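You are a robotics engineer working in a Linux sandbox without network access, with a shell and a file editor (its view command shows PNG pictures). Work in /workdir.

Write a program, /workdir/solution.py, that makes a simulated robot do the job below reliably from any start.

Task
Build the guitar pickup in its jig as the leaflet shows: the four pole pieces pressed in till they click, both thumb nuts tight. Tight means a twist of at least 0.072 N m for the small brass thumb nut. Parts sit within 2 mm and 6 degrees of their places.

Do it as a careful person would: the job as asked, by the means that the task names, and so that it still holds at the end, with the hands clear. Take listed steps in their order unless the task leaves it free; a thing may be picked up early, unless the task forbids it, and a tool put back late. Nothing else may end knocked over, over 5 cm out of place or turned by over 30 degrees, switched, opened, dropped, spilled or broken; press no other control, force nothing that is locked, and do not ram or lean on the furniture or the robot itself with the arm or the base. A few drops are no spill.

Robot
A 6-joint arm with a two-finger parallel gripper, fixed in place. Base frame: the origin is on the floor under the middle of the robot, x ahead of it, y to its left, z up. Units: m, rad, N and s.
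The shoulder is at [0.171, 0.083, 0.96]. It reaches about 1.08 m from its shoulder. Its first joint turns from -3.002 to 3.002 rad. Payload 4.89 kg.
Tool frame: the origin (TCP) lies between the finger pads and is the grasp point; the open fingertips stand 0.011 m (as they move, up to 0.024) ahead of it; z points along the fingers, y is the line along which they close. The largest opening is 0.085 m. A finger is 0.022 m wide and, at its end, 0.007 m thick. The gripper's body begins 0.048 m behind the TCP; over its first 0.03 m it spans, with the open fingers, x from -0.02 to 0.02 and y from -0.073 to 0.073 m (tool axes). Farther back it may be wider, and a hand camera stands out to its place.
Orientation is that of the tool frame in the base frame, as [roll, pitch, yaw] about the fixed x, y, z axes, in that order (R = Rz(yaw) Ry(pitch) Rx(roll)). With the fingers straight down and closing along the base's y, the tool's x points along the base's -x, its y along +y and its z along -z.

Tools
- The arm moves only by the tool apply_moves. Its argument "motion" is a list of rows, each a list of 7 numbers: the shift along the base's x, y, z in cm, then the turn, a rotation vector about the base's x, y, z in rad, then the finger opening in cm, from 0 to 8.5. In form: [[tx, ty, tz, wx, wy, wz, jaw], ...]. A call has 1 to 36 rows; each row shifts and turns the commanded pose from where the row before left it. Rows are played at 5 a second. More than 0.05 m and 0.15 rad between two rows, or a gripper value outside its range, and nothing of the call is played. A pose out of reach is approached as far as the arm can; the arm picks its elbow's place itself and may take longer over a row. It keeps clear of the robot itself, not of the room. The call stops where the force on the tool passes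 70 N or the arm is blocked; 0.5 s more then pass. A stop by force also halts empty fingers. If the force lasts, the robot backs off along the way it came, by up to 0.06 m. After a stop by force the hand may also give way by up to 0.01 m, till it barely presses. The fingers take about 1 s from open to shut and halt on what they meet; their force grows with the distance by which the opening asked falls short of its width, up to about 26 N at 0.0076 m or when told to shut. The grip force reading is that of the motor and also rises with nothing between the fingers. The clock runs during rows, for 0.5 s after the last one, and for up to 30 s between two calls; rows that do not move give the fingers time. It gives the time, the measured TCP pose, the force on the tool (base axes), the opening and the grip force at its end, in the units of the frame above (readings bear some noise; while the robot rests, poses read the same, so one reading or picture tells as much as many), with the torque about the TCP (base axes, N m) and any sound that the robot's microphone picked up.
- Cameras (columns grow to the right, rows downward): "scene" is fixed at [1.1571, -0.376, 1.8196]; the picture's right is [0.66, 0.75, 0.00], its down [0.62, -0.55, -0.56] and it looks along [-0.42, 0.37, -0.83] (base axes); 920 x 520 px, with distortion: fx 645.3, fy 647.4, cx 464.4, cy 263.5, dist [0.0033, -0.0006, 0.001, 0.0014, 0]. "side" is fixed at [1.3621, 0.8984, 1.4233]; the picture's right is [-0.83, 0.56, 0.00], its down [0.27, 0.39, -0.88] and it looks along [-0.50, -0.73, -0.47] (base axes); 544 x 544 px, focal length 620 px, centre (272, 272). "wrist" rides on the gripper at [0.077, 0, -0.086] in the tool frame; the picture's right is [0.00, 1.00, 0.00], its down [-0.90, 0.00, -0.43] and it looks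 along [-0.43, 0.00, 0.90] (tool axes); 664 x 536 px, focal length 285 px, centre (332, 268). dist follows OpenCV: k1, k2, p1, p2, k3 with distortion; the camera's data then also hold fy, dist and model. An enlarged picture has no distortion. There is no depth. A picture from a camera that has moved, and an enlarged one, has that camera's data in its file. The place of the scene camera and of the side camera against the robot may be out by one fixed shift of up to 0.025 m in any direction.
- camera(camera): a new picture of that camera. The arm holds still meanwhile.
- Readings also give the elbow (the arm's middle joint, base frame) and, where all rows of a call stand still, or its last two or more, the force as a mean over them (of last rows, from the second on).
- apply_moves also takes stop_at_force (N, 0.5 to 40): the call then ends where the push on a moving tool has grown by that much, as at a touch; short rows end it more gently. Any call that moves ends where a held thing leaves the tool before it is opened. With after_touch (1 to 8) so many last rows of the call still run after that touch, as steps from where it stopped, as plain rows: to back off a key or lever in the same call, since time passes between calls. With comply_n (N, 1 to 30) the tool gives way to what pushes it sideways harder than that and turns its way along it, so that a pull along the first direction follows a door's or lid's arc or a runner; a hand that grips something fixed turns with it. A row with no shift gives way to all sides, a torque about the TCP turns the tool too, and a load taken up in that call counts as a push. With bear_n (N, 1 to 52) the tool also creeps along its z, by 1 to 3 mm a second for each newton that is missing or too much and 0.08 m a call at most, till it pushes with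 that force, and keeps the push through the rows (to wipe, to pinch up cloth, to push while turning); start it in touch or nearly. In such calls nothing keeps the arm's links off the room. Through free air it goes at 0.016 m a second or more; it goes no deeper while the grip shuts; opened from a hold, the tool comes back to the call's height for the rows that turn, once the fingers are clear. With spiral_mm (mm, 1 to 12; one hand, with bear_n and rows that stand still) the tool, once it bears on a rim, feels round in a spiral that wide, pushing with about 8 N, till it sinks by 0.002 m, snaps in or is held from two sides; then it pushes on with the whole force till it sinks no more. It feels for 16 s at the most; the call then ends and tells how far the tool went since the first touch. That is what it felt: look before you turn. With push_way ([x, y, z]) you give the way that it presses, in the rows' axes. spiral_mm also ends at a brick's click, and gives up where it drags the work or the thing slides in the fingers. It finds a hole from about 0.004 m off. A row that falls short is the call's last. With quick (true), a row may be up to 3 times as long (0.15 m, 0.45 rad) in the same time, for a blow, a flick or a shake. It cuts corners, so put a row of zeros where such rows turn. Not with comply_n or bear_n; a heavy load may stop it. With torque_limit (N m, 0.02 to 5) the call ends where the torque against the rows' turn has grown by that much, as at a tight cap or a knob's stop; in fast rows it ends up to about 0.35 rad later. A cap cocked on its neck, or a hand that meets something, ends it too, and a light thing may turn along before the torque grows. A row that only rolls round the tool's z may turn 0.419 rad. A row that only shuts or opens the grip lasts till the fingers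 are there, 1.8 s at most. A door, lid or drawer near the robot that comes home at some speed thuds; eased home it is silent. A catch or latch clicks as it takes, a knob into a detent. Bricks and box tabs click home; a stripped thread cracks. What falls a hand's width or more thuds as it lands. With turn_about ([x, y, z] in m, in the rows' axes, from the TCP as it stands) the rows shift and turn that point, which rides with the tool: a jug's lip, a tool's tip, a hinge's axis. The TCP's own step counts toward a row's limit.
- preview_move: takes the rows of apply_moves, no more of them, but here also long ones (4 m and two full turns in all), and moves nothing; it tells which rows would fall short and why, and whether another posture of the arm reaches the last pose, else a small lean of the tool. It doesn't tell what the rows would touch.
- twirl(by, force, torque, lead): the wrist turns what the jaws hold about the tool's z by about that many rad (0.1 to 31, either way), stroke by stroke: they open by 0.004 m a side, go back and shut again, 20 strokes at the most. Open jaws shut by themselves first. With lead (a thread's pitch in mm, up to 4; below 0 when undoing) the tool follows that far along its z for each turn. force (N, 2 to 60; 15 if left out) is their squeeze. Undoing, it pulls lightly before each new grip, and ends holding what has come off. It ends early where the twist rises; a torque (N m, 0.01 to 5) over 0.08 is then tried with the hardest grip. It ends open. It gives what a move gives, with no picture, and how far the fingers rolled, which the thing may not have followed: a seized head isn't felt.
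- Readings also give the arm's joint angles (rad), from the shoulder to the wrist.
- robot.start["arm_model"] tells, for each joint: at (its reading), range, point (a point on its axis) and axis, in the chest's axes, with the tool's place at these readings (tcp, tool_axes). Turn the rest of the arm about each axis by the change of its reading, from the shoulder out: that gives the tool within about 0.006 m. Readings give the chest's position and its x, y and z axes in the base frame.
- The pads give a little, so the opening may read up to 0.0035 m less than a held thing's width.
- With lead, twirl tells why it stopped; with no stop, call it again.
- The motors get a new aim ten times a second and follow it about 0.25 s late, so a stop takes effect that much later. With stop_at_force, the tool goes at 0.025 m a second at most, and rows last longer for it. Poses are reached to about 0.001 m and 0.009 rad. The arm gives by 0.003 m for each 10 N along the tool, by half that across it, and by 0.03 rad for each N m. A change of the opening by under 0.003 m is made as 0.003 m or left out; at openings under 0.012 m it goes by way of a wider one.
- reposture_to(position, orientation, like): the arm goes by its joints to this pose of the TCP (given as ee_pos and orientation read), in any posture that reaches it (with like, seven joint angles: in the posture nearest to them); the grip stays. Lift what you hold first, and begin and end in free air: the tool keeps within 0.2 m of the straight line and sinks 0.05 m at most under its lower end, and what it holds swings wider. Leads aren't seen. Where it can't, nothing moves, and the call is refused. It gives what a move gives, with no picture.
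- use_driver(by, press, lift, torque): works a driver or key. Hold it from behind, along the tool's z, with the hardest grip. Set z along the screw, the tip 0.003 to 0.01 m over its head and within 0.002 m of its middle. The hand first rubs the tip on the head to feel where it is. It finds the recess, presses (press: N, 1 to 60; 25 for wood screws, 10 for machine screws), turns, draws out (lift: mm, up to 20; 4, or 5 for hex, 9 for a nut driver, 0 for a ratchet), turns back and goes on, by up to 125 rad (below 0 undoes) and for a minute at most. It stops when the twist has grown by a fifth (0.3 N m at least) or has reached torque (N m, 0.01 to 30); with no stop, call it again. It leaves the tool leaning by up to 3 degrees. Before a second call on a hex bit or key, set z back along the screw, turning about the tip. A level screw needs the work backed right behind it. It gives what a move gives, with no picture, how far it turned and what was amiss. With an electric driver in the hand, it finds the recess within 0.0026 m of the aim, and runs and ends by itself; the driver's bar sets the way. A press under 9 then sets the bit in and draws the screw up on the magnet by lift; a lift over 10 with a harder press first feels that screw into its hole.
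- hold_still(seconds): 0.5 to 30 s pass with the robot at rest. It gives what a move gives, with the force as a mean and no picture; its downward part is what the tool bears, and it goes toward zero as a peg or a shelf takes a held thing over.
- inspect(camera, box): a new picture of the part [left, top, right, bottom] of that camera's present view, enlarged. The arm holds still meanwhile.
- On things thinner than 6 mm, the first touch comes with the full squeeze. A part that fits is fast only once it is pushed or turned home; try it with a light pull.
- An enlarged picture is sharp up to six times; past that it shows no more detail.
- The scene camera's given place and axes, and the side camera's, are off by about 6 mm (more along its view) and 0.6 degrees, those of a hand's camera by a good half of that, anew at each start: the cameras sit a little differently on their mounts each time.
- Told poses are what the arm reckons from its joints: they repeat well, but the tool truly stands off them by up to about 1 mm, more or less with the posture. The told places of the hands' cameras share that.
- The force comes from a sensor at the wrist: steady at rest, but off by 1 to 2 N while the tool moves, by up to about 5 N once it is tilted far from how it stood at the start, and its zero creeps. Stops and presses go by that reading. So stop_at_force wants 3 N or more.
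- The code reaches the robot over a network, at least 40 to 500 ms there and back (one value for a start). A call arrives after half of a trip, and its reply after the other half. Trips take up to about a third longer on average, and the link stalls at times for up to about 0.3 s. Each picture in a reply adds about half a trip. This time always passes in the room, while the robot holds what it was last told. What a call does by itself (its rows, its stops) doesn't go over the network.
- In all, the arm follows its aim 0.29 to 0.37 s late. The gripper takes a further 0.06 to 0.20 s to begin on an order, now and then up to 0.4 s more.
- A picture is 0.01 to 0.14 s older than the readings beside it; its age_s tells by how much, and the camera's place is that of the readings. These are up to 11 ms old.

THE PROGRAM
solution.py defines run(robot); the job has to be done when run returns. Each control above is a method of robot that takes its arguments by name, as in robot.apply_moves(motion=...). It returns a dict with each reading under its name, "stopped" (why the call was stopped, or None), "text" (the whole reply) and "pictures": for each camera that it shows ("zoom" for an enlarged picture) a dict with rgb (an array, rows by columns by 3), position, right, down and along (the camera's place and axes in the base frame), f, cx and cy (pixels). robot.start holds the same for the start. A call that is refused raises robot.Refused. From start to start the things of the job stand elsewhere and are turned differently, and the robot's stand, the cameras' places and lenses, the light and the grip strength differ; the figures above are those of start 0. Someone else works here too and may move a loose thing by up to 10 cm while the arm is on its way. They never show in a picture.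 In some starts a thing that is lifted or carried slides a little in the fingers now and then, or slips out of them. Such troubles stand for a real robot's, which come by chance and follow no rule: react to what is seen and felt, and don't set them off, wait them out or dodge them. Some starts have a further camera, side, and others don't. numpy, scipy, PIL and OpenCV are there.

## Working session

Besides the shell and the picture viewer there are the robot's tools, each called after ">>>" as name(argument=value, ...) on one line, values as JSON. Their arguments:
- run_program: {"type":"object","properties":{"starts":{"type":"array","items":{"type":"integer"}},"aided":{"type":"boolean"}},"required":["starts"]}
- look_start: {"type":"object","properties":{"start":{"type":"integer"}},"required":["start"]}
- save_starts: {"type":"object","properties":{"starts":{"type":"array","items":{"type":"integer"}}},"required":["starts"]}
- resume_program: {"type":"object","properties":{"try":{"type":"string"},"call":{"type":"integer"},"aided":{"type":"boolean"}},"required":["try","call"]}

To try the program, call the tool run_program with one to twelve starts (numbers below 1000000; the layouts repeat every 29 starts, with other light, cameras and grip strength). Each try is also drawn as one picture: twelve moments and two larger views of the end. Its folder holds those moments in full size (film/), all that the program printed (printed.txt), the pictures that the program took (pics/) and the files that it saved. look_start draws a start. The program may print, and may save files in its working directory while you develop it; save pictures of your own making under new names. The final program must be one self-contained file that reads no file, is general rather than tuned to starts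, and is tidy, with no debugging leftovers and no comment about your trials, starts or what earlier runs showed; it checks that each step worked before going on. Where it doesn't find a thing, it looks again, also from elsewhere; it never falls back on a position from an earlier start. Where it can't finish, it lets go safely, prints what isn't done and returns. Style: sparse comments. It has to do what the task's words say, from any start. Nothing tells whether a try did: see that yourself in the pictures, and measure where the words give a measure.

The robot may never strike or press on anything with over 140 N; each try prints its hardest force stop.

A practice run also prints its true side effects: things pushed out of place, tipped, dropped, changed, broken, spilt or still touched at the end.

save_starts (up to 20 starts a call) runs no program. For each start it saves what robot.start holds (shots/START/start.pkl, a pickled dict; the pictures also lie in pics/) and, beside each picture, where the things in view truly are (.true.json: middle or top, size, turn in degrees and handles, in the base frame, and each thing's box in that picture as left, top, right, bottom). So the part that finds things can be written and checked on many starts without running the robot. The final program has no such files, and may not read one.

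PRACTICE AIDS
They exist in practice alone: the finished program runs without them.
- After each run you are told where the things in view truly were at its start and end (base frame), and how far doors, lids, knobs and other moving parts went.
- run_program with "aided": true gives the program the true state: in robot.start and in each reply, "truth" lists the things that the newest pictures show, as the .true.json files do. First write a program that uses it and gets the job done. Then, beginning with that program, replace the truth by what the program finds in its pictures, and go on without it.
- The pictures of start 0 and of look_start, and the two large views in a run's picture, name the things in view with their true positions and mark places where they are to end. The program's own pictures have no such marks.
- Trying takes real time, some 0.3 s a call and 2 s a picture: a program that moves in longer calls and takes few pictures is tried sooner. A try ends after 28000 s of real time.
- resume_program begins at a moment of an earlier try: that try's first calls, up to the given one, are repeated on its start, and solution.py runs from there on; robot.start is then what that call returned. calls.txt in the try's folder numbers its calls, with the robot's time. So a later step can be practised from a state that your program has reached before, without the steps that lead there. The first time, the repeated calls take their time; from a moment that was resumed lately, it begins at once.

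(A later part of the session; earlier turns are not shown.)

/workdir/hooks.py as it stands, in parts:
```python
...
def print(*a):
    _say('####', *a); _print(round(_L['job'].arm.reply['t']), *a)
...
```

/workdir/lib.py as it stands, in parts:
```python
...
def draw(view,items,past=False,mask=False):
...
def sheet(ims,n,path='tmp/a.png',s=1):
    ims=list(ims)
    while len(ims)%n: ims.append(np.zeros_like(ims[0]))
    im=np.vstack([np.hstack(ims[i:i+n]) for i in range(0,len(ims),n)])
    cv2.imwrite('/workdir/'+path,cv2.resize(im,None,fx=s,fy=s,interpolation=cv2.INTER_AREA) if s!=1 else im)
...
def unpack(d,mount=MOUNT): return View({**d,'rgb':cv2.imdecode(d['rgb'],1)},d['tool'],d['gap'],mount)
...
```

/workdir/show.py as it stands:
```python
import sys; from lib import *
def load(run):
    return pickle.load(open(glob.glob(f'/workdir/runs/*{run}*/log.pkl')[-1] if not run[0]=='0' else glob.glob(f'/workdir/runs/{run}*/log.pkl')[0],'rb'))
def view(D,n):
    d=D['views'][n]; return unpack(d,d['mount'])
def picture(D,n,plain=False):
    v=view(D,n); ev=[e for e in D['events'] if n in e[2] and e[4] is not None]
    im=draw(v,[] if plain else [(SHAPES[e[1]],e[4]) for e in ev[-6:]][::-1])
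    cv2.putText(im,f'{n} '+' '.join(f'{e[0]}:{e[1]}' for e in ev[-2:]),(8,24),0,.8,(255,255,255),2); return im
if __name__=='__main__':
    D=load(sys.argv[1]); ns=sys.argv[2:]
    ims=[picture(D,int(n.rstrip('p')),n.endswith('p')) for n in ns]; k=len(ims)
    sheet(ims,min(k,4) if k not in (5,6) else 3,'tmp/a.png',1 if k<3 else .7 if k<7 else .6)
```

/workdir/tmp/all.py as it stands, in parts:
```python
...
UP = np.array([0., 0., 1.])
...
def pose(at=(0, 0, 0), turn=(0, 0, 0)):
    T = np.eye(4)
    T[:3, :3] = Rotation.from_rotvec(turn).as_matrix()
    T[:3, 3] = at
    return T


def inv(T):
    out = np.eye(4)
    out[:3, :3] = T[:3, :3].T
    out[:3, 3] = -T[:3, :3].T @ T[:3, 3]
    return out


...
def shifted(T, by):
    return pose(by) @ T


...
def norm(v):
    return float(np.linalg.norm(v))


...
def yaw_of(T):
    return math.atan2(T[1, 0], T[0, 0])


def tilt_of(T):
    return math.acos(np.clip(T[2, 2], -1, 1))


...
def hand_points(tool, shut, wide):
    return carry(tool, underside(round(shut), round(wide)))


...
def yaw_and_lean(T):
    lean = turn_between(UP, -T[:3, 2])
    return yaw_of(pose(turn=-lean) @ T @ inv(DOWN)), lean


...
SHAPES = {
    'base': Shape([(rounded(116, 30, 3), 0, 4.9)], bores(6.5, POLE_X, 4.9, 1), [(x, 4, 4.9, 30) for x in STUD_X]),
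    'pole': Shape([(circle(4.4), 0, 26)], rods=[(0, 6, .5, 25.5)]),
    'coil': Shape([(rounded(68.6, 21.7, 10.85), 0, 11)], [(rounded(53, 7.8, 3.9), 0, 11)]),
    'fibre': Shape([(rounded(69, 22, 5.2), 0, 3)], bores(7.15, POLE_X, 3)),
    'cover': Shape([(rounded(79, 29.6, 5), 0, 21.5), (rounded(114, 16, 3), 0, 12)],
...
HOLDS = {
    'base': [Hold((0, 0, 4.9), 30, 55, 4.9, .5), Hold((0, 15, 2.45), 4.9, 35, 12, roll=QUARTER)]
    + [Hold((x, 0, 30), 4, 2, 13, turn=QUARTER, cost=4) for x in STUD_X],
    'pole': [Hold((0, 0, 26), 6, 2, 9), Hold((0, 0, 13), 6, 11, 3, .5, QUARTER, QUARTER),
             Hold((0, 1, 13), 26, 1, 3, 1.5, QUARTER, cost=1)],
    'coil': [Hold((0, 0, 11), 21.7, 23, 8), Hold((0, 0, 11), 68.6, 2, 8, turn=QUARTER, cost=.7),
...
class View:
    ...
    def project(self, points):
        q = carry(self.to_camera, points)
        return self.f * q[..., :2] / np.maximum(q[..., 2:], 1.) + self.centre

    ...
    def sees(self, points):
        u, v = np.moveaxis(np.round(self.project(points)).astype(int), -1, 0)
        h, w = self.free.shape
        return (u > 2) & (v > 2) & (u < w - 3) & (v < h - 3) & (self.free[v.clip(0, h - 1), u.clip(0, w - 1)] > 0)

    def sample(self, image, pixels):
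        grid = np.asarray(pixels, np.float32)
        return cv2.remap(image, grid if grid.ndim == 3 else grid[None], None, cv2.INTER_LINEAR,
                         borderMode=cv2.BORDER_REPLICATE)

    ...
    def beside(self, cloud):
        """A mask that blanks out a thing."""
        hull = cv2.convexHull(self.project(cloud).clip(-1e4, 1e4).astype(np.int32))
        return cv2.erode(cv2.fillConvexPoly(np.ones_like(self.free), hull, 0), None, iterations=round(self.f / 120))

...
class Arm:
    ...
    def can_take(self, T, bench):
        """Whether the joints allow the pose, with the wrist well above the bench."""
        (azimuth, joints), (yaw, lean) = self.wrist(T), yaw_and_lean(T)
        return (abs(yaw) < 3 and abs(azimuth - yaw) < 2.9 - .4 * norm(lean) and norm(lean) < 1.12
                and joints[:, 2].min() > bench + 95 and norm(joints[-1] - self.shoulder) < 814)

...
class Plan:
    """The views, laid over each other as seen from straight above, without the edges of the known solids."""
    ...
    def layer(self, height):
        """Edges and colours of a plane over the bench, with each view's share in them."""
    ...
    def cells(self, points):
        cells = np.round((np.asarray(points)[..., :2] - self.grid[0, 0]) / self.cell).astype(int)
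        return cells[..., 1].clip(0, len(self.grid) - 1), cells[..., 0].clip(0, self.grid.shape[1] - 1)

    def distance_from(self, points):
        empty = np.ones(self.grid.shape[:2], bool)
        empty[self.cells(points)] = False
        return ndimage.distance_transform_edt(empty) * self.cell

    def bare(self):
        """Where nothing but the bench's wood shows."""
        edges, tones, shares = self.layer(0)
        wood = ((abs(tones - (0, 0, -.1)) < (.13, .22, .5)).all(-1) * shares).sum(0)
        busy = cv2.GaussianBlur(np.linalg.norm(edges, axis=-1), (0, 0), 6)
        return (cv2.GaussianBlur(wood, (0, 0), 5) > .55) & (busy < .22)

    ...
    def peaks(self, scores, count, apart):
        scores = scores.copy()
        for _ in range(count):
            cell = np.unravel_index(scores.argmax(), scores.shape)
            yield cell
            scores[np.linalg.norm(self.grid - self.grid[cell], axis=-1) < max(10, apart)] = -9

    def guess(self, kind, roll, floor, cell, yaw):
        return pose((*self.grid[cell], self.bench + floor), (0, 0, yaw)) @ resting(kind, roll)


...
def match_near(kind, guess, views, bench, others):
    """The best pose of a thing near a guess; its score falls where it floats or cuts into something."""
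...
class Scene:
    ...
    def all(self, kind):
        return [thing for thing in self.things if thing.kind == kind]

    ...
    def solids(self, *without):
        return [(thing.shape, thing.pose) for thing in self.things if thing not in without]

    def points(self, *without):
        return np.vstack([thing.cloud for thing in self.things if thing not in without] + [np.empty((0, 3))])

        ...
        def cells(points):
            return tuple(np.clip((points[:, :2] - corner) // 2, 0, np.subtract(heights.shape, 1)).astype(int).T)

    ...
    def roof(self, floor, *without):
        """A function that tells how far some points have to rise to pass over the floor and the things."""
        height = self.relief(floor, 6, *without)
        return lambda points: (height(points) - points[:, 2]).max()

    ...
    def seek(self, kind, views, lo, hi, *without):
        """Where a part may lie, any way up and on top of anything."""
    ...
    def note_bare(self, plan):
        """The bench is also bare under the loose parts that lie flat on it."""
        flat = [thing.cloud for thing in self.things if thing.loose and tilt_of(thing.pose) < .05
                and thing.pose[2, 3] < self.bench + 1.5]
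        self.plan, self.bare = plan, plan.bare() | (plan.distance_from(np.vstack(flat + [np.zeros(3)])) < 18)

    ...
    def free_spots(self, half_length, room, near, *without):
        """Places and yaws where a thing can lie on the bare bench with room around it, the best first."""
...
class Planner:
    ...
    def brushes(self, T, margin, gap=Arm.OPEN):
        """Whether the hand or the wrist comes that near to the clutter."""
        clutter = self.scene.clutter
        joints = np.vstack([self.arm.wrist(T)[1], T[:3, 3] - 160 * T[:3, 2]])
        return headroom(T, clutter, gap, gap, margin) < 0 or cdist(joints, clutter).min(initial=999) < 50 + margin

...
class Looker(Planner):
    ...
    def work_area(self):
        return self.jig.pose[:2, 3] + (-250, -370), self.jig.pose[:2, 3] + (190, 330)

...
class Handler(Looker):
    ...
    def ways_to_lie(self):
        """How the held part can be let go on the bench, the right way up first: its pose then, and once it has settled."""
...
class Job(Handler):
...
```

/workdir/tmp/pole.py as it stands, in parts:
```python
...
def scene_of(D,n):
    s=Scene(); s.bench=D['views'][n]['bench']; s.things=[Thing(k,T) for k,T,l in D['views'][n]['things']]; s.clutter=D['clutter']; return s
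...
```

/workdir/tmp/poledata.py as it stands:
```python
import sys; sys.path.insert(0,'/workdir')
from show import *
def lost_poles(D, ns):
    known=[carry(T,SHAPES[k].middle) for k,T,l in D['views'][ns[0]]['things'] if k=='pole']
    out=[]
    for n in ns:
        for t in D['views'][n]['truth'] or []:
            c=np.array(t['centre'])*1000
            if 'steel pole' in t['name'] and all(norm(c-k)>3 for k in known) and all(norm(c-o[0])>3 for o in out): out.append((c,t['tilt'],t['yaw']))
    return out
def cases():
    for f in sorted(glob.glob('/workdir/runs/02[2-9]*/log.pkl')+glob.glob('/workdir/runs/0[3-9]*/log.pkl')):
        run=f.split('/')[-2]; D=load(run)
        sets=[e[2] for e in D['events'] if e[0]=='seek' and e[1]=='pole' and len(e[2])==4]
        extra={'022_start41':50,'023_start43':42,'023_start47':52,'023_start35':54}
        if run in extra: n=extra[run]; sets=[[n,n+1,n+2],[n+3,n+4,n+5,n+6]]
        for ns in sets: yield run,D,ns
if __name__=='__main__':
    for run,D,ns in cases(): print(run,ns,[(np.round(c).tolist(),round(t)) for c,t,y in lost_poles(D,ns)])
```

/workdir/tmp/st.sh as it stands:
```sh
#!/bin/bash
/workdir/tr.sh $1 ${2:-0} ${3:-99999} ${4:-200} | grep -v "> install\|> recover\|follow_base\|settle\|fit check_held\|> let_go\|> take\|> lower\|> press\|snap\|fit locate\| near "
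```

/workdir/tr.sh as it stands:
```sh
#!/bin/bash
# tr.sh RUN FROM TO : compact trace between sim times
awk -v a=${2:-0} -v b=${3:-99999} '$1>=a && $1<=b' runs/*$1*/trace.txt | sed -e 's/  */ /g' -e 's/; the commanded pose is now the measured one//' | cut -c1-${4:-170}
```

```bash
cd /workdir && python show.py 027_start184 91 93 95 108 110 170 ; cp tmp/a.png tmp/b.png; python show.py 027_start194 23 27 28 37 38 76; tmp/st.sh 027_start184 60 260 150 | grep -v "feel\|check_held"| head -40; python - <<'E'
from show import *
D=load('027_start184')
for n in (13,91): print([(k,np.round(T[:3,3]),round(tilt_of(T),2)) for k,T,l in D['views'][n]['things']])
E
```

```text
 85.9 v13 touch_bench (np.float64(860.76), array([0.36, 3.01, 1.8 , 2.66, 3.25, 0.44]), 3339)
 95.6 v17 locate 1 base(813.7 7.9 872.7 y1.84 t0.01) TRUE [ 0.4 0.2 -0.7] t0:0
 95.6 v17 > pick base(813.7 7.9 872.7 y1.84 t0.01) Grip(c0.4 [813.57 7.79 895.73] yaw1.84 lean0.01 shut30.0 wide37.0 spare3.7 bench0)
 99.5 v18 fit pick base (813.5 8.0 872.7 y1.84 t0.00) d [-0.14 0.12 -0. -0. 0.1 -0.14] s [0.88]
 114.6 v20 #### DROP base True (823.2 14.9 888.0 y1.57 t0.63)
 120.1 v20 #### Trying again: dropped
 122.0 v20 > search_again base (809.6 14.9 868.9 y1.57 t0.00) [3]
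 131.4 v24 seek base 10s (820.0 14.9 871.4 y1.55 t0.20) s0.87 c0.92 | (820.0 14.9 871.4 y1.55 t0.20) s0.87 c0.92 | (813.3 16.7 893.3 y1.56 t2.97) s0.5
 149.4 v26 seek base 5s (819.9 15.1 871.3 y1.55 t0.20) s0.87 c0.90 | (819.3 -14.8 871.1 y1.55 t0.20) s0.61 c0.85 | (819.3 -14.8 871.1 y1.55 t0.20) s0.
 149.4 v26 locate 1 base(819.9 15.1 871.3 y1.55 t0.20) TRUE [ 0.1 -0.1 -0. ] t11:11
 161.6 v30 locate 1 base(820.0 15.1 871.3 y1.55 t0.20) TRUE [ 0. -0. 0.] t11:11
 161.6 v30 > pick base(820.0 15.1 871.3 y1.55 t0.20) Grip(c2.0 [817.3 14.97 895.05] yaw1.55 lean0.10 shut30.3 wide37.3 spare1.7 bench1)
 170.0 v31 fit pick base (819.9 15.0 871.3 y1.55 t0.20) d [-0.04 -0.08 0.02 0.1 0.16 -0.04] s [0.88]
 175.9 v32 > set_down
 192.6 v34 locate 1 base(820.3 -149.3 860.7 y1.57 t0.00) TRUE [ 0.7 0.3 -0.7] t0:0
 192.6 v34 > pick base(820.3 -149.3 860.7 y1.57 t0.00) Grip(c0.5 [ 820.27 -149.31 884.47] yaw1.57 lean0.00 shut30.0 wide37.0 spare3.4 bench1)
 200.9 v35 fit pick base (820.3 -149.3 860.6 y1.57 t0.00) d [ 0.01 0.01 -0.07 -0.17 0. -0.05] s [0.91]
 222.8 v37 > confirm base(810.3 14.3 868.4 y1.57 t0.00) (809.7 14.8 868.9 y1.57 t0.00) 0
 228.3 v39 fit confirm base (810.3 14.5 868.5 y1.57 t0.00) d [ 0.52 -0.37 -0.4 -0.15 0.08 0.09] s [0.84 0.78]
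 228.3 v39 fit confirm base (810.3 14.5 868.4 y1.57 t0.00) d [-0.03 0.18 0.07 -0.11 0.14 0.02] s [0.84 0.78]
 228.3 v39 fit confirm base (810.3 14.5 868.5 y1.57 t0.00) d [ 0.52 -0.37 -0.4 -0.11 0.11 0.03] s [0.84 0.78]
 245.2 v47 locate 1 pole(699.6 -3.1 865.3 y1.57 t0.00) TRUE [ 0.4 0.2 -1.3] t0:0
 245.2 v47 > pick pole(699.6 -3.1 865.3 y1.57 t0.00) Grip(c0.0 [699.62 -3.15 906.23] yaw0.26 lean0.00 shut6.0 wide13.0 spare7.8 bench0)
 249.7 v48 fit pick pole (699.2 -3.1 865.3 y-2.88 t0.00) d [-0.41 0.1 -0. -0.01 -0. -0. ] s [0.82]
[('jig', array([810.,  15., 861.]), 0.0), ('rack', array([700.,  15., 861.]), 0.0), ('base', array([815.,   7., 871.]), 0.01), ('ring', array([ 684., -136.,  870.]), 0.0), ('cover', array([826., 172., 861.]), 0.0), ('coil', array([744.,  19., 861.]), 0.0), ('nut', array([658.,  46., 861.]), 0.0), ('nut', array([750., -77., 861.]), 0.0), ('rest', array([684., 180., 861.]), 0.0), ('rest', array([ 765., -150.,  861.]), 0.0), ('pole', array([700., -39., 865.]), 0.0), ('pole', array([700.,  -3., 865.]), 0.0), ('pole', array([700.,  33., 865.]), 0.0), ('pole', array([700.,  69., 865.]), 0.0)]
[('jig', array([810.,  15., 861.]), 0.0), ('rack', array([700.,  15., 861.]), 0.0), ('ring', array([ 684., -136.,  870.]), 0.0), ('cover', array([826., 172., 861.]), 0.0), ('coil', array([744.,  19., 861.]), 0.0), ('nut', array([658.,  46., 861.]), 0.0), ('nut', array([750., -77., 861.]), 0.0), ('rest', array([684., 180., 861.]), 0.0), ('rest', array([ 765., -150.,  861.]), 0.0), ('pole', array([810.,  38., 870.]), 0.0), ('pole', array([810.,  -8., 870.]), 0.0), ('pole', array([810.,   8., 870.]), 0.0), ('pole', array([810.,  23., 870.]), 0.0), ('base', array([810.,  16., 869.]), 0.0)]
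```

View /workdir/tmp/b.png

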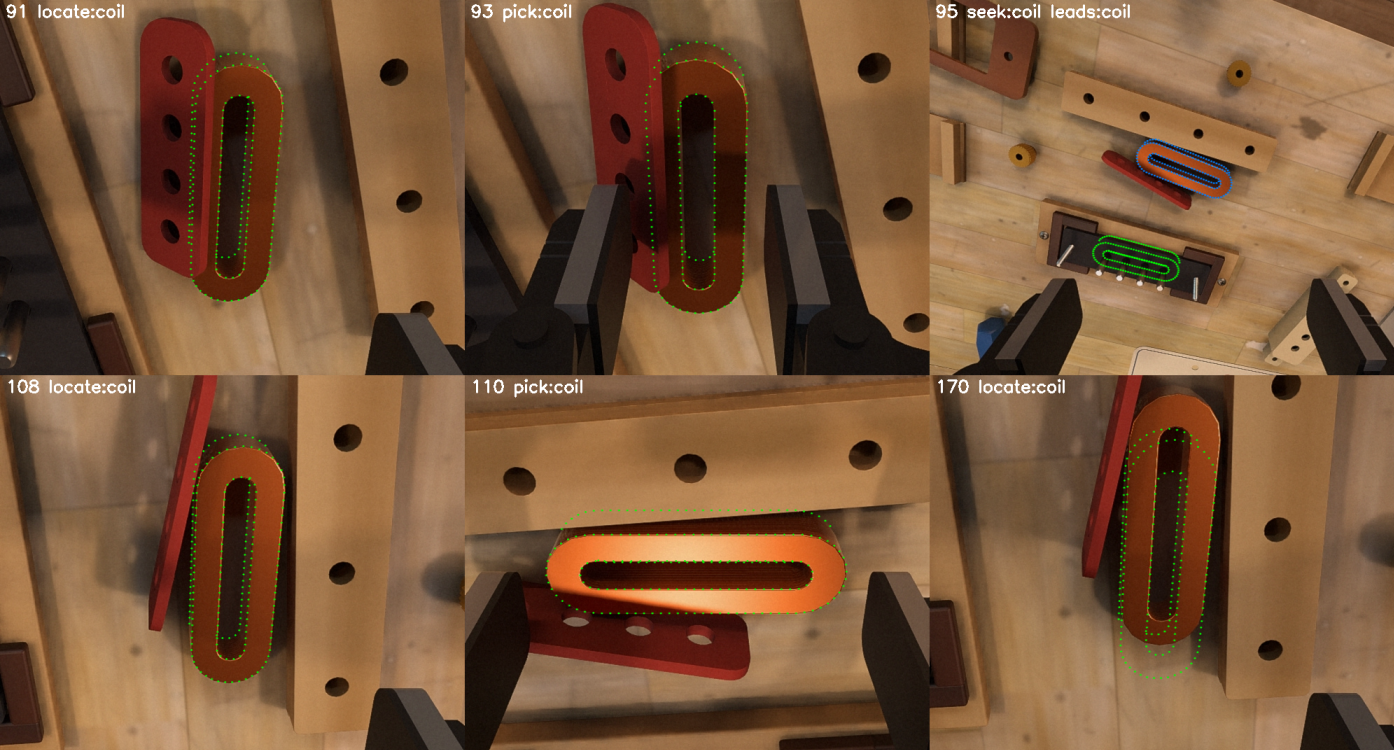

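View /workdir/tmp/a.png

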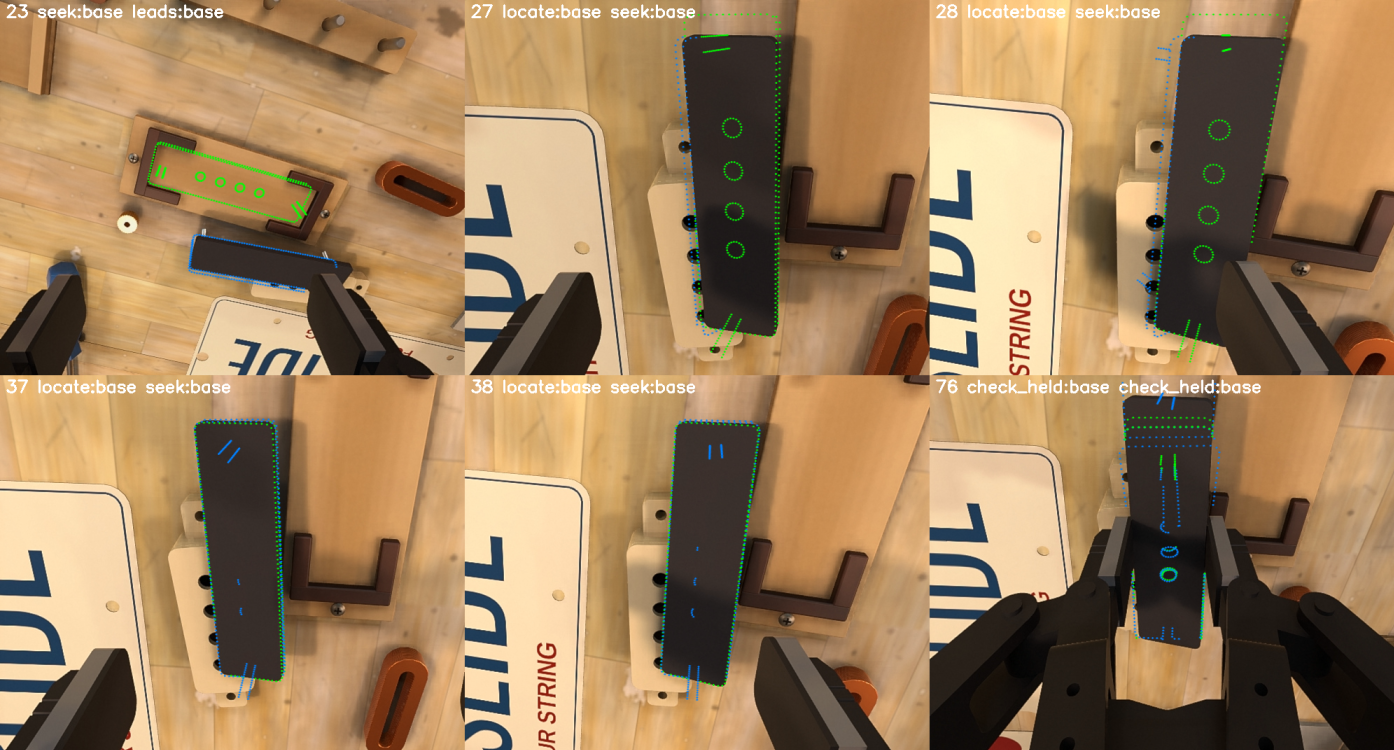

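```bash
cd /workdir && cat > tmp/rj.py <<'E'
import sys,time; sys.path.insert(0,'/workdir/tmp')
from pole import *
class R:
    start=pickle.load(open('/workdir/shots/0/start.pkl','rb'))
def tiles_of(D):
    n=[k for k,v in enumerate(D['views']) if v['things'] and len(v['things'])>3][0]
    return [unpack(D['views'][k],D['views'][n]['mount']) for k in range(n-7,n-3)],n
def job_at(D,n):
    j=Job(R); V,n0=tiles_of(D); s0=scene_of(D,n0); j.scene=s=scene_of(D,n); j.jig=s.all('jig')[0]
    for t,(k,T,l) in zip(s.things,D['views'][n]['things']): t.loose=l
    s0.note_bare(Plan(V,s0.bench,*j.work_area())); s.plan,s.bare=s0.plan,s0.bare
    j.arm.mount=D['views'][n]['mount']; return j
def fg(g): 
    return 'none' if g is None else 'c%.1f h%d y%.2f l%.2f sp%.1f'%(g.cost,[i for H in HOLDS.values() for i,h in enumerate(H) if h is g.hold][0],yaw_and_lean(g.tool)[0],norm(yaw_and_lean(g.tool)[1]),g.spare)
def fp(T): return '(%.1f %.1f %.1f y%.2f t%.2f)' % (*T[:3, 3], yaw_of(T), tilt_of(T))
def mapof(j,extra=(),path='tmp/a.png'):
    s=j.scene; im=np.where(s.bare[...,None],(200,220,235),(90,90,90)).astype(np.uint8)
    im[s.plan.cells(s.clutter)]=(0,0,255); im[s.plan.cells(s.points())]=(160,60,0)
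    for P,c in extra: im[s.plan.cells(P)]=c
    cv2.imwrite('/workdir/'+path,cv2.resize(im.transpose(1,0,2),None,fx=2,fy=2,interpolation=0))
E
cat > tmp/t1.py <<'E'
from rj import *
D=load('027_start184'); V,n=tiles_of(D); s=scene_of(D,n); j=job_at(D,n)
s.things=[t for t in s.things if t.kind in('jig','rack','base')]
plan=Plan(V,s.bench,*j.work_area())
for name,taken in (('few',s),('all',j.scene)):
  scores,yaws=plan.scores('fibre',0,6,np.vstack([taken.points(),s.clutter]))
  for cell in plan.peaks(scores,4,12):
    g=plan.guess('fibre',0,6,cell,yaws[cell]); m=match_near('fibre',g,V,s.bench,taken.solids()); print(name,'%.2f'%scores[cell],fp(g),fp(m.pose),m.score,m.colour)
t=time.process_time(); M=sorted(j.scene.seek('fibre',V,*j.work_area()),key=lambda m:-m.score-m.colour/2); print(time.process_time()-t,[(fp(m.pose),round(m.score,2),round(m.colour,2)) for m in M[:3]])
sheet([draw(v,[(SHAPES['fibre'],M[0].pose)]) for v in V],4,'tmp/b.png',.7)
E
cat > tmp/t2.py <<'E'
from rj import *
D=load('027_start194'); n=len(D['views'])-1; j=job_at(D,n); kind,j.held=D['views'][n]['held']; j.part=j.scene.all(kind)[0]; j.arm.gap=j.arm.jaw=D['views'][n]['gap']
print(j.held, j.arm.gap,fp(j.part.pose))
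for rel,st in j.ways_to_lie():
    tool=rel@inv(j.held); print(fp(rel),fp(st),yaw_and_lean(tool),tool[:3,3])
    rise=j.scene.roof(j.scene.bench,j.part); c=collections.Counter()
    for spot,turn in itertools.product(itertools.islice(j.scene.free_spots(43,31,j.part.middle,j.part),1500),(0,math.pi)):
        spot=spot@pose(turn=(0,0,turn)); T=spot@tool
        c[(abs(yaw_and_lean(T)[0])<2.3,j.arm.can_take(T,860),j.arm.can_take(shifted(T,40*UP),860),bool(rise(hand_points(T,5,11))<.5),not j.brushes(T,30))]+=1
    print(c)
mapof(j)
E
cd tmp; export OMP_NUM_THREADS=1; (python t1.py > o0 2>&1 & python t2.py > o1 2>&1; wait); cat o0 o1; cd ..; tmp/st.sh 027_start194 549 610 190
```

```text
few 0.82 (757.5 5.1 866.8 y1.35 t0.00) (755.0 5.5 868.2 y1.30 t0.78) 0.8407343665505334 0.896299057006836
few 0.54 (762.0 20.1 866.8 y1.46 t0.00) (755.9 19.0 879.0 y1.43 t0.86) 0.39382425066708815 0.6881764165572999
few 0.52 (753.0 -9.9 866.8 y1.23 t0.00) (751.0 -9.0 868.3 y1.31 t0.78) 0.6854635891281375 0.8858525833027475
few 0.45 (750.0 15.6 866.8 y1.35 t0.00) (750.5 15.3 870.6 y-1.83 t0.94) 0.3453676849913613 0.3533317909949022
all 0.74 (757.5 5.1 866.8 y1.35 t0.00) (755.0 5.5 868.2 y1.30 t0.78) 0.8407343665505334 0.896299057006836
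all 0.47 (754.5 -9.9 866.8 y1.35 t0.00) (752.6 -9.8 869.4 y1.34 t0.57) 0.37011972536297844 0.6306051140157586
all 0.47 (754.5 17.1 866.8 y1.23 t0.00) (753.2 16.5 872.5 y1.26 t0.47) 0.34176176030247507 0.4826709404193535
all 0.37 (763.5 33.6 866.8 y1.46 t0.00) (762.9 34.4 868.2 y1.30 t0.78) 0.5742054787934187 0.7089274835149083
4.241544804999999 [('(755.0 5.5 868.2 y1.30 t0.78)', np.float64(0.84), np.float64(0.9)), ('(751.0 -9.0 868.3 y1.31 t0.78)', np.float64(0.69), np.float64(0.89)), ('(758.8 20.0 868.4 y1.31 t0.78)', np.float64(0.65), np.float64(0.76))]
[[ 1.    0.    0.    0.16]
 [-0.   -0.    1.   -2.4 ]
 [ 0.   -1.   -0.   27.09]
 [ 0.    0.    0.    1.  ]] 4.8 (929.4 -244.5 905.3 y-1.57 t2.11)
(0.0 8.8 8.8 y0.00 t0.63) (0.0 0.0 0.0 y0.00 t0.00) (3.141453540846349, array([-0.94, -0.  ,  0.  ])) [-0.17 29.32 26.66]
Counter({(True, False, False, True, True): 5, (True, np.False_, True, False, True): 4, (True, True, True, False, True): 4, (False, False, False, True, True): 4, (False, np.False_, True, False, True): 1})
(0.0 12.9 17.1 y0.00 t2.11) (0.0 12.9 17.1 y0.00 t2.11) (3.1412047640245793, array([ 0.54, -0.  ,  0.  ])) [-0.17 -3.11 39.09]
Counter({(True, False, False, True, True): 8, (True, True, True, True, True): 5, (False, False, False, True, True): 5})
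 549.9 v95 feel 1 short 7.40 at [ 841. -381.1 881.8] F [-0.3 -0.1 1.6] ()
 556.3 v97 locate 1 base(831.2 -314.8 875.4 y0.14 t1.96) TRUE [-0.1 0.6 0.3] t112:112
 556.3 v97 > pick base(831.2 -314.8 875.4 y0.14 t1.96) Grip(c2.5 [ 832.93 -327.11 899.37] yaw0.14 lean0.39 shut4.9 wide11.9 spare10.8 bench0)
 562.3 v97 feel 0 short -0.37 at [ 833.5 -334.8 916.6] F [-0.6 -0.1 0.5] ()
 563.2 v98 fit pick base (831.3 -315.1 875.4 y0.14 t1.96) d [ 0.07 -0.24 0.01 0.11 -0.05 0.01] s [0.87]
 566.2 v98 feel 0 short -0.17 at [ 832.9 -327.8 899.2] F [-1. -0.3 1.2] ()
 569.0 v99 check_held [ 0.12 2.59 26.35] [ 1.57 0. -0. ] gap 4.8 TRUE [-0.2 0. 0.6] t113:112
 569.0 v99 > set_down
 579.6 v99 feel 1 short 6.67 at [ 914. -244.6 897.1] F [-1.6 -0.7 2.2] ()
 592.5 v101 locate 1 base(929.7 -244.5 877.2 y-1.57 t2.11) TRUE [-0.8 0.5 -1.5] t119:120
 592.5 v101 > pick base(929.7 -244.5 877.2 y-1.57 t2.11) Grip(c2.8 [ 913.79 -244.47 899.01] yaw1.57 lean0.54 shut4.9 wide11.9 spare10.8 bench0)
 600.2 v101 feel 0 short -0.62 at [ 904.4 -244.1 914.7] F [-1.9 -1. 2.4] ()
 601.1 v102 fit pick base (928.6 -244.6 877.2 y-1.57 t2.11) d [-1.11 -0.07 -0. 0.01 0.01 0.12] s [0.61]
 604.0 v102 feel 0 short 0.29 at [ 913.3 -244.2 899.3] F [-1.9 -0.6 1.8] ()
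 606.8 v103 check_held [ 0.22 -2.42 27.09] [-0. 2.22 2.22] gap 4.8 TRUE [ 1.9 0.3 -1.3] t121:120
 606.8 v103 > set_down
 606.8 v103 #### Trying again: there is no room to put the base plate down
 608.5 v104 check_held [ 0.16 -2.4 27.09] [-0. 2.22 2.22] gap 4.8 TRUE [ 1.7 0.2 -1.5] t121:120
 608.5 v104 > set_down
 608.5 v104 #### Trying again: there is no room to put the base plate down
 608.5 v104 #### Stopped: the base plate could not be fitted. Not fitted: base plate, pole piece, pole piece, pole piece, pole piece, coil, fibre plate, cover, mounting ring, thumb nut, thum
 608.5 v104 > withdraw
```

View /workdir/tmp/a.png

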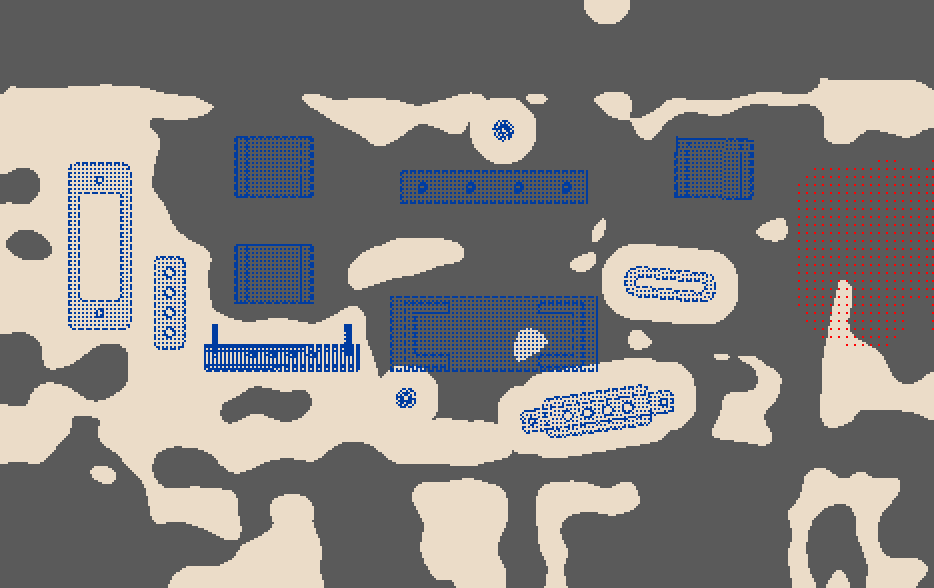

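View /workdir/tmp/b.png

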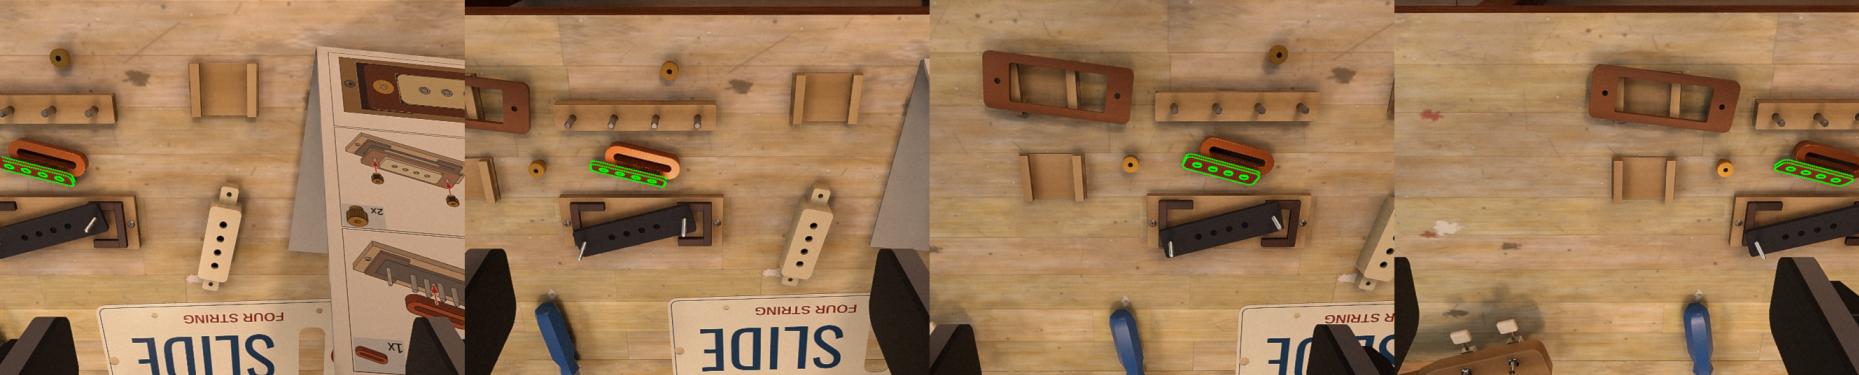

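```bash
cd /workdir && cat > tmp/t3.py <<'E'
from rj import *
ims=[]
for run in sys.argv[2:]:
    D=load(run); V,n=tiles_of(D); s=scene_of(D,n); j=Job(R); j.jig=s.all('jig')[0]
    plan=Plan(V,s.bench,*j.work_area()); old=plan.bare()
    pts=np.dstack([plan.grid,np.full(plan.grid.shape[:2],s.bench)])
    seen=np.array([v.sees(pts) for v in V]); rgb=sum(v.sample(v.rgb,v.project(pts))*w[...,None].astype(float) for v,w in zip(V,seen))/np.maximum(seen.sum(0),1)[...,None]
    for v in V:
        for t in s.things: v.free=v.free*v.beside(t.cloud)
    plan=Plan(V,s.bench,*j.work_area())
    edges,tones,shares=plan.layer(0)
    wood=((abs(tones-(0,0,-.15))<(.13,.22,.6)).all(-1)*shares).sum(0)
    total=shares.sum(0); near=plan.distance_from(s.points())<25
    wood=wood+near*(1-total)
    busy=cv2.GaussianBlur(np.linalg.norm(edges,axis=-1),(0,0),6)
    new=(cv2.GaussianBlur(wood,(0,0),5)>.55)&(busy<float(sys.argv[1]))
    im=np.ascontiguousarray(rgb[...,::-1].astype(np.uint8))
    im[~new]=im[~new]//2
    cv2.drawContours(im,cv2.findContours(old.astype(np.uint8),cv2.RETR_LIST,cv2.CHAIN_APPROX_NONE)[0],-1,(255,0,0),1)
    ims.append(im.transpose(1,0,2))
sheet(ims,4,'tmp/a.png',1)
E
cd tmp; OMP_NUM_THREADS=1 python t3.py .25 027_start184 027_start190 027_start193 027_start194 027_start197 027_start199 026_start118 026_start121 026_start124 026_start127 026_start128 026_start130 025_start117 025_start119 025_start120 025_start123
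```

```text
(no output)
```

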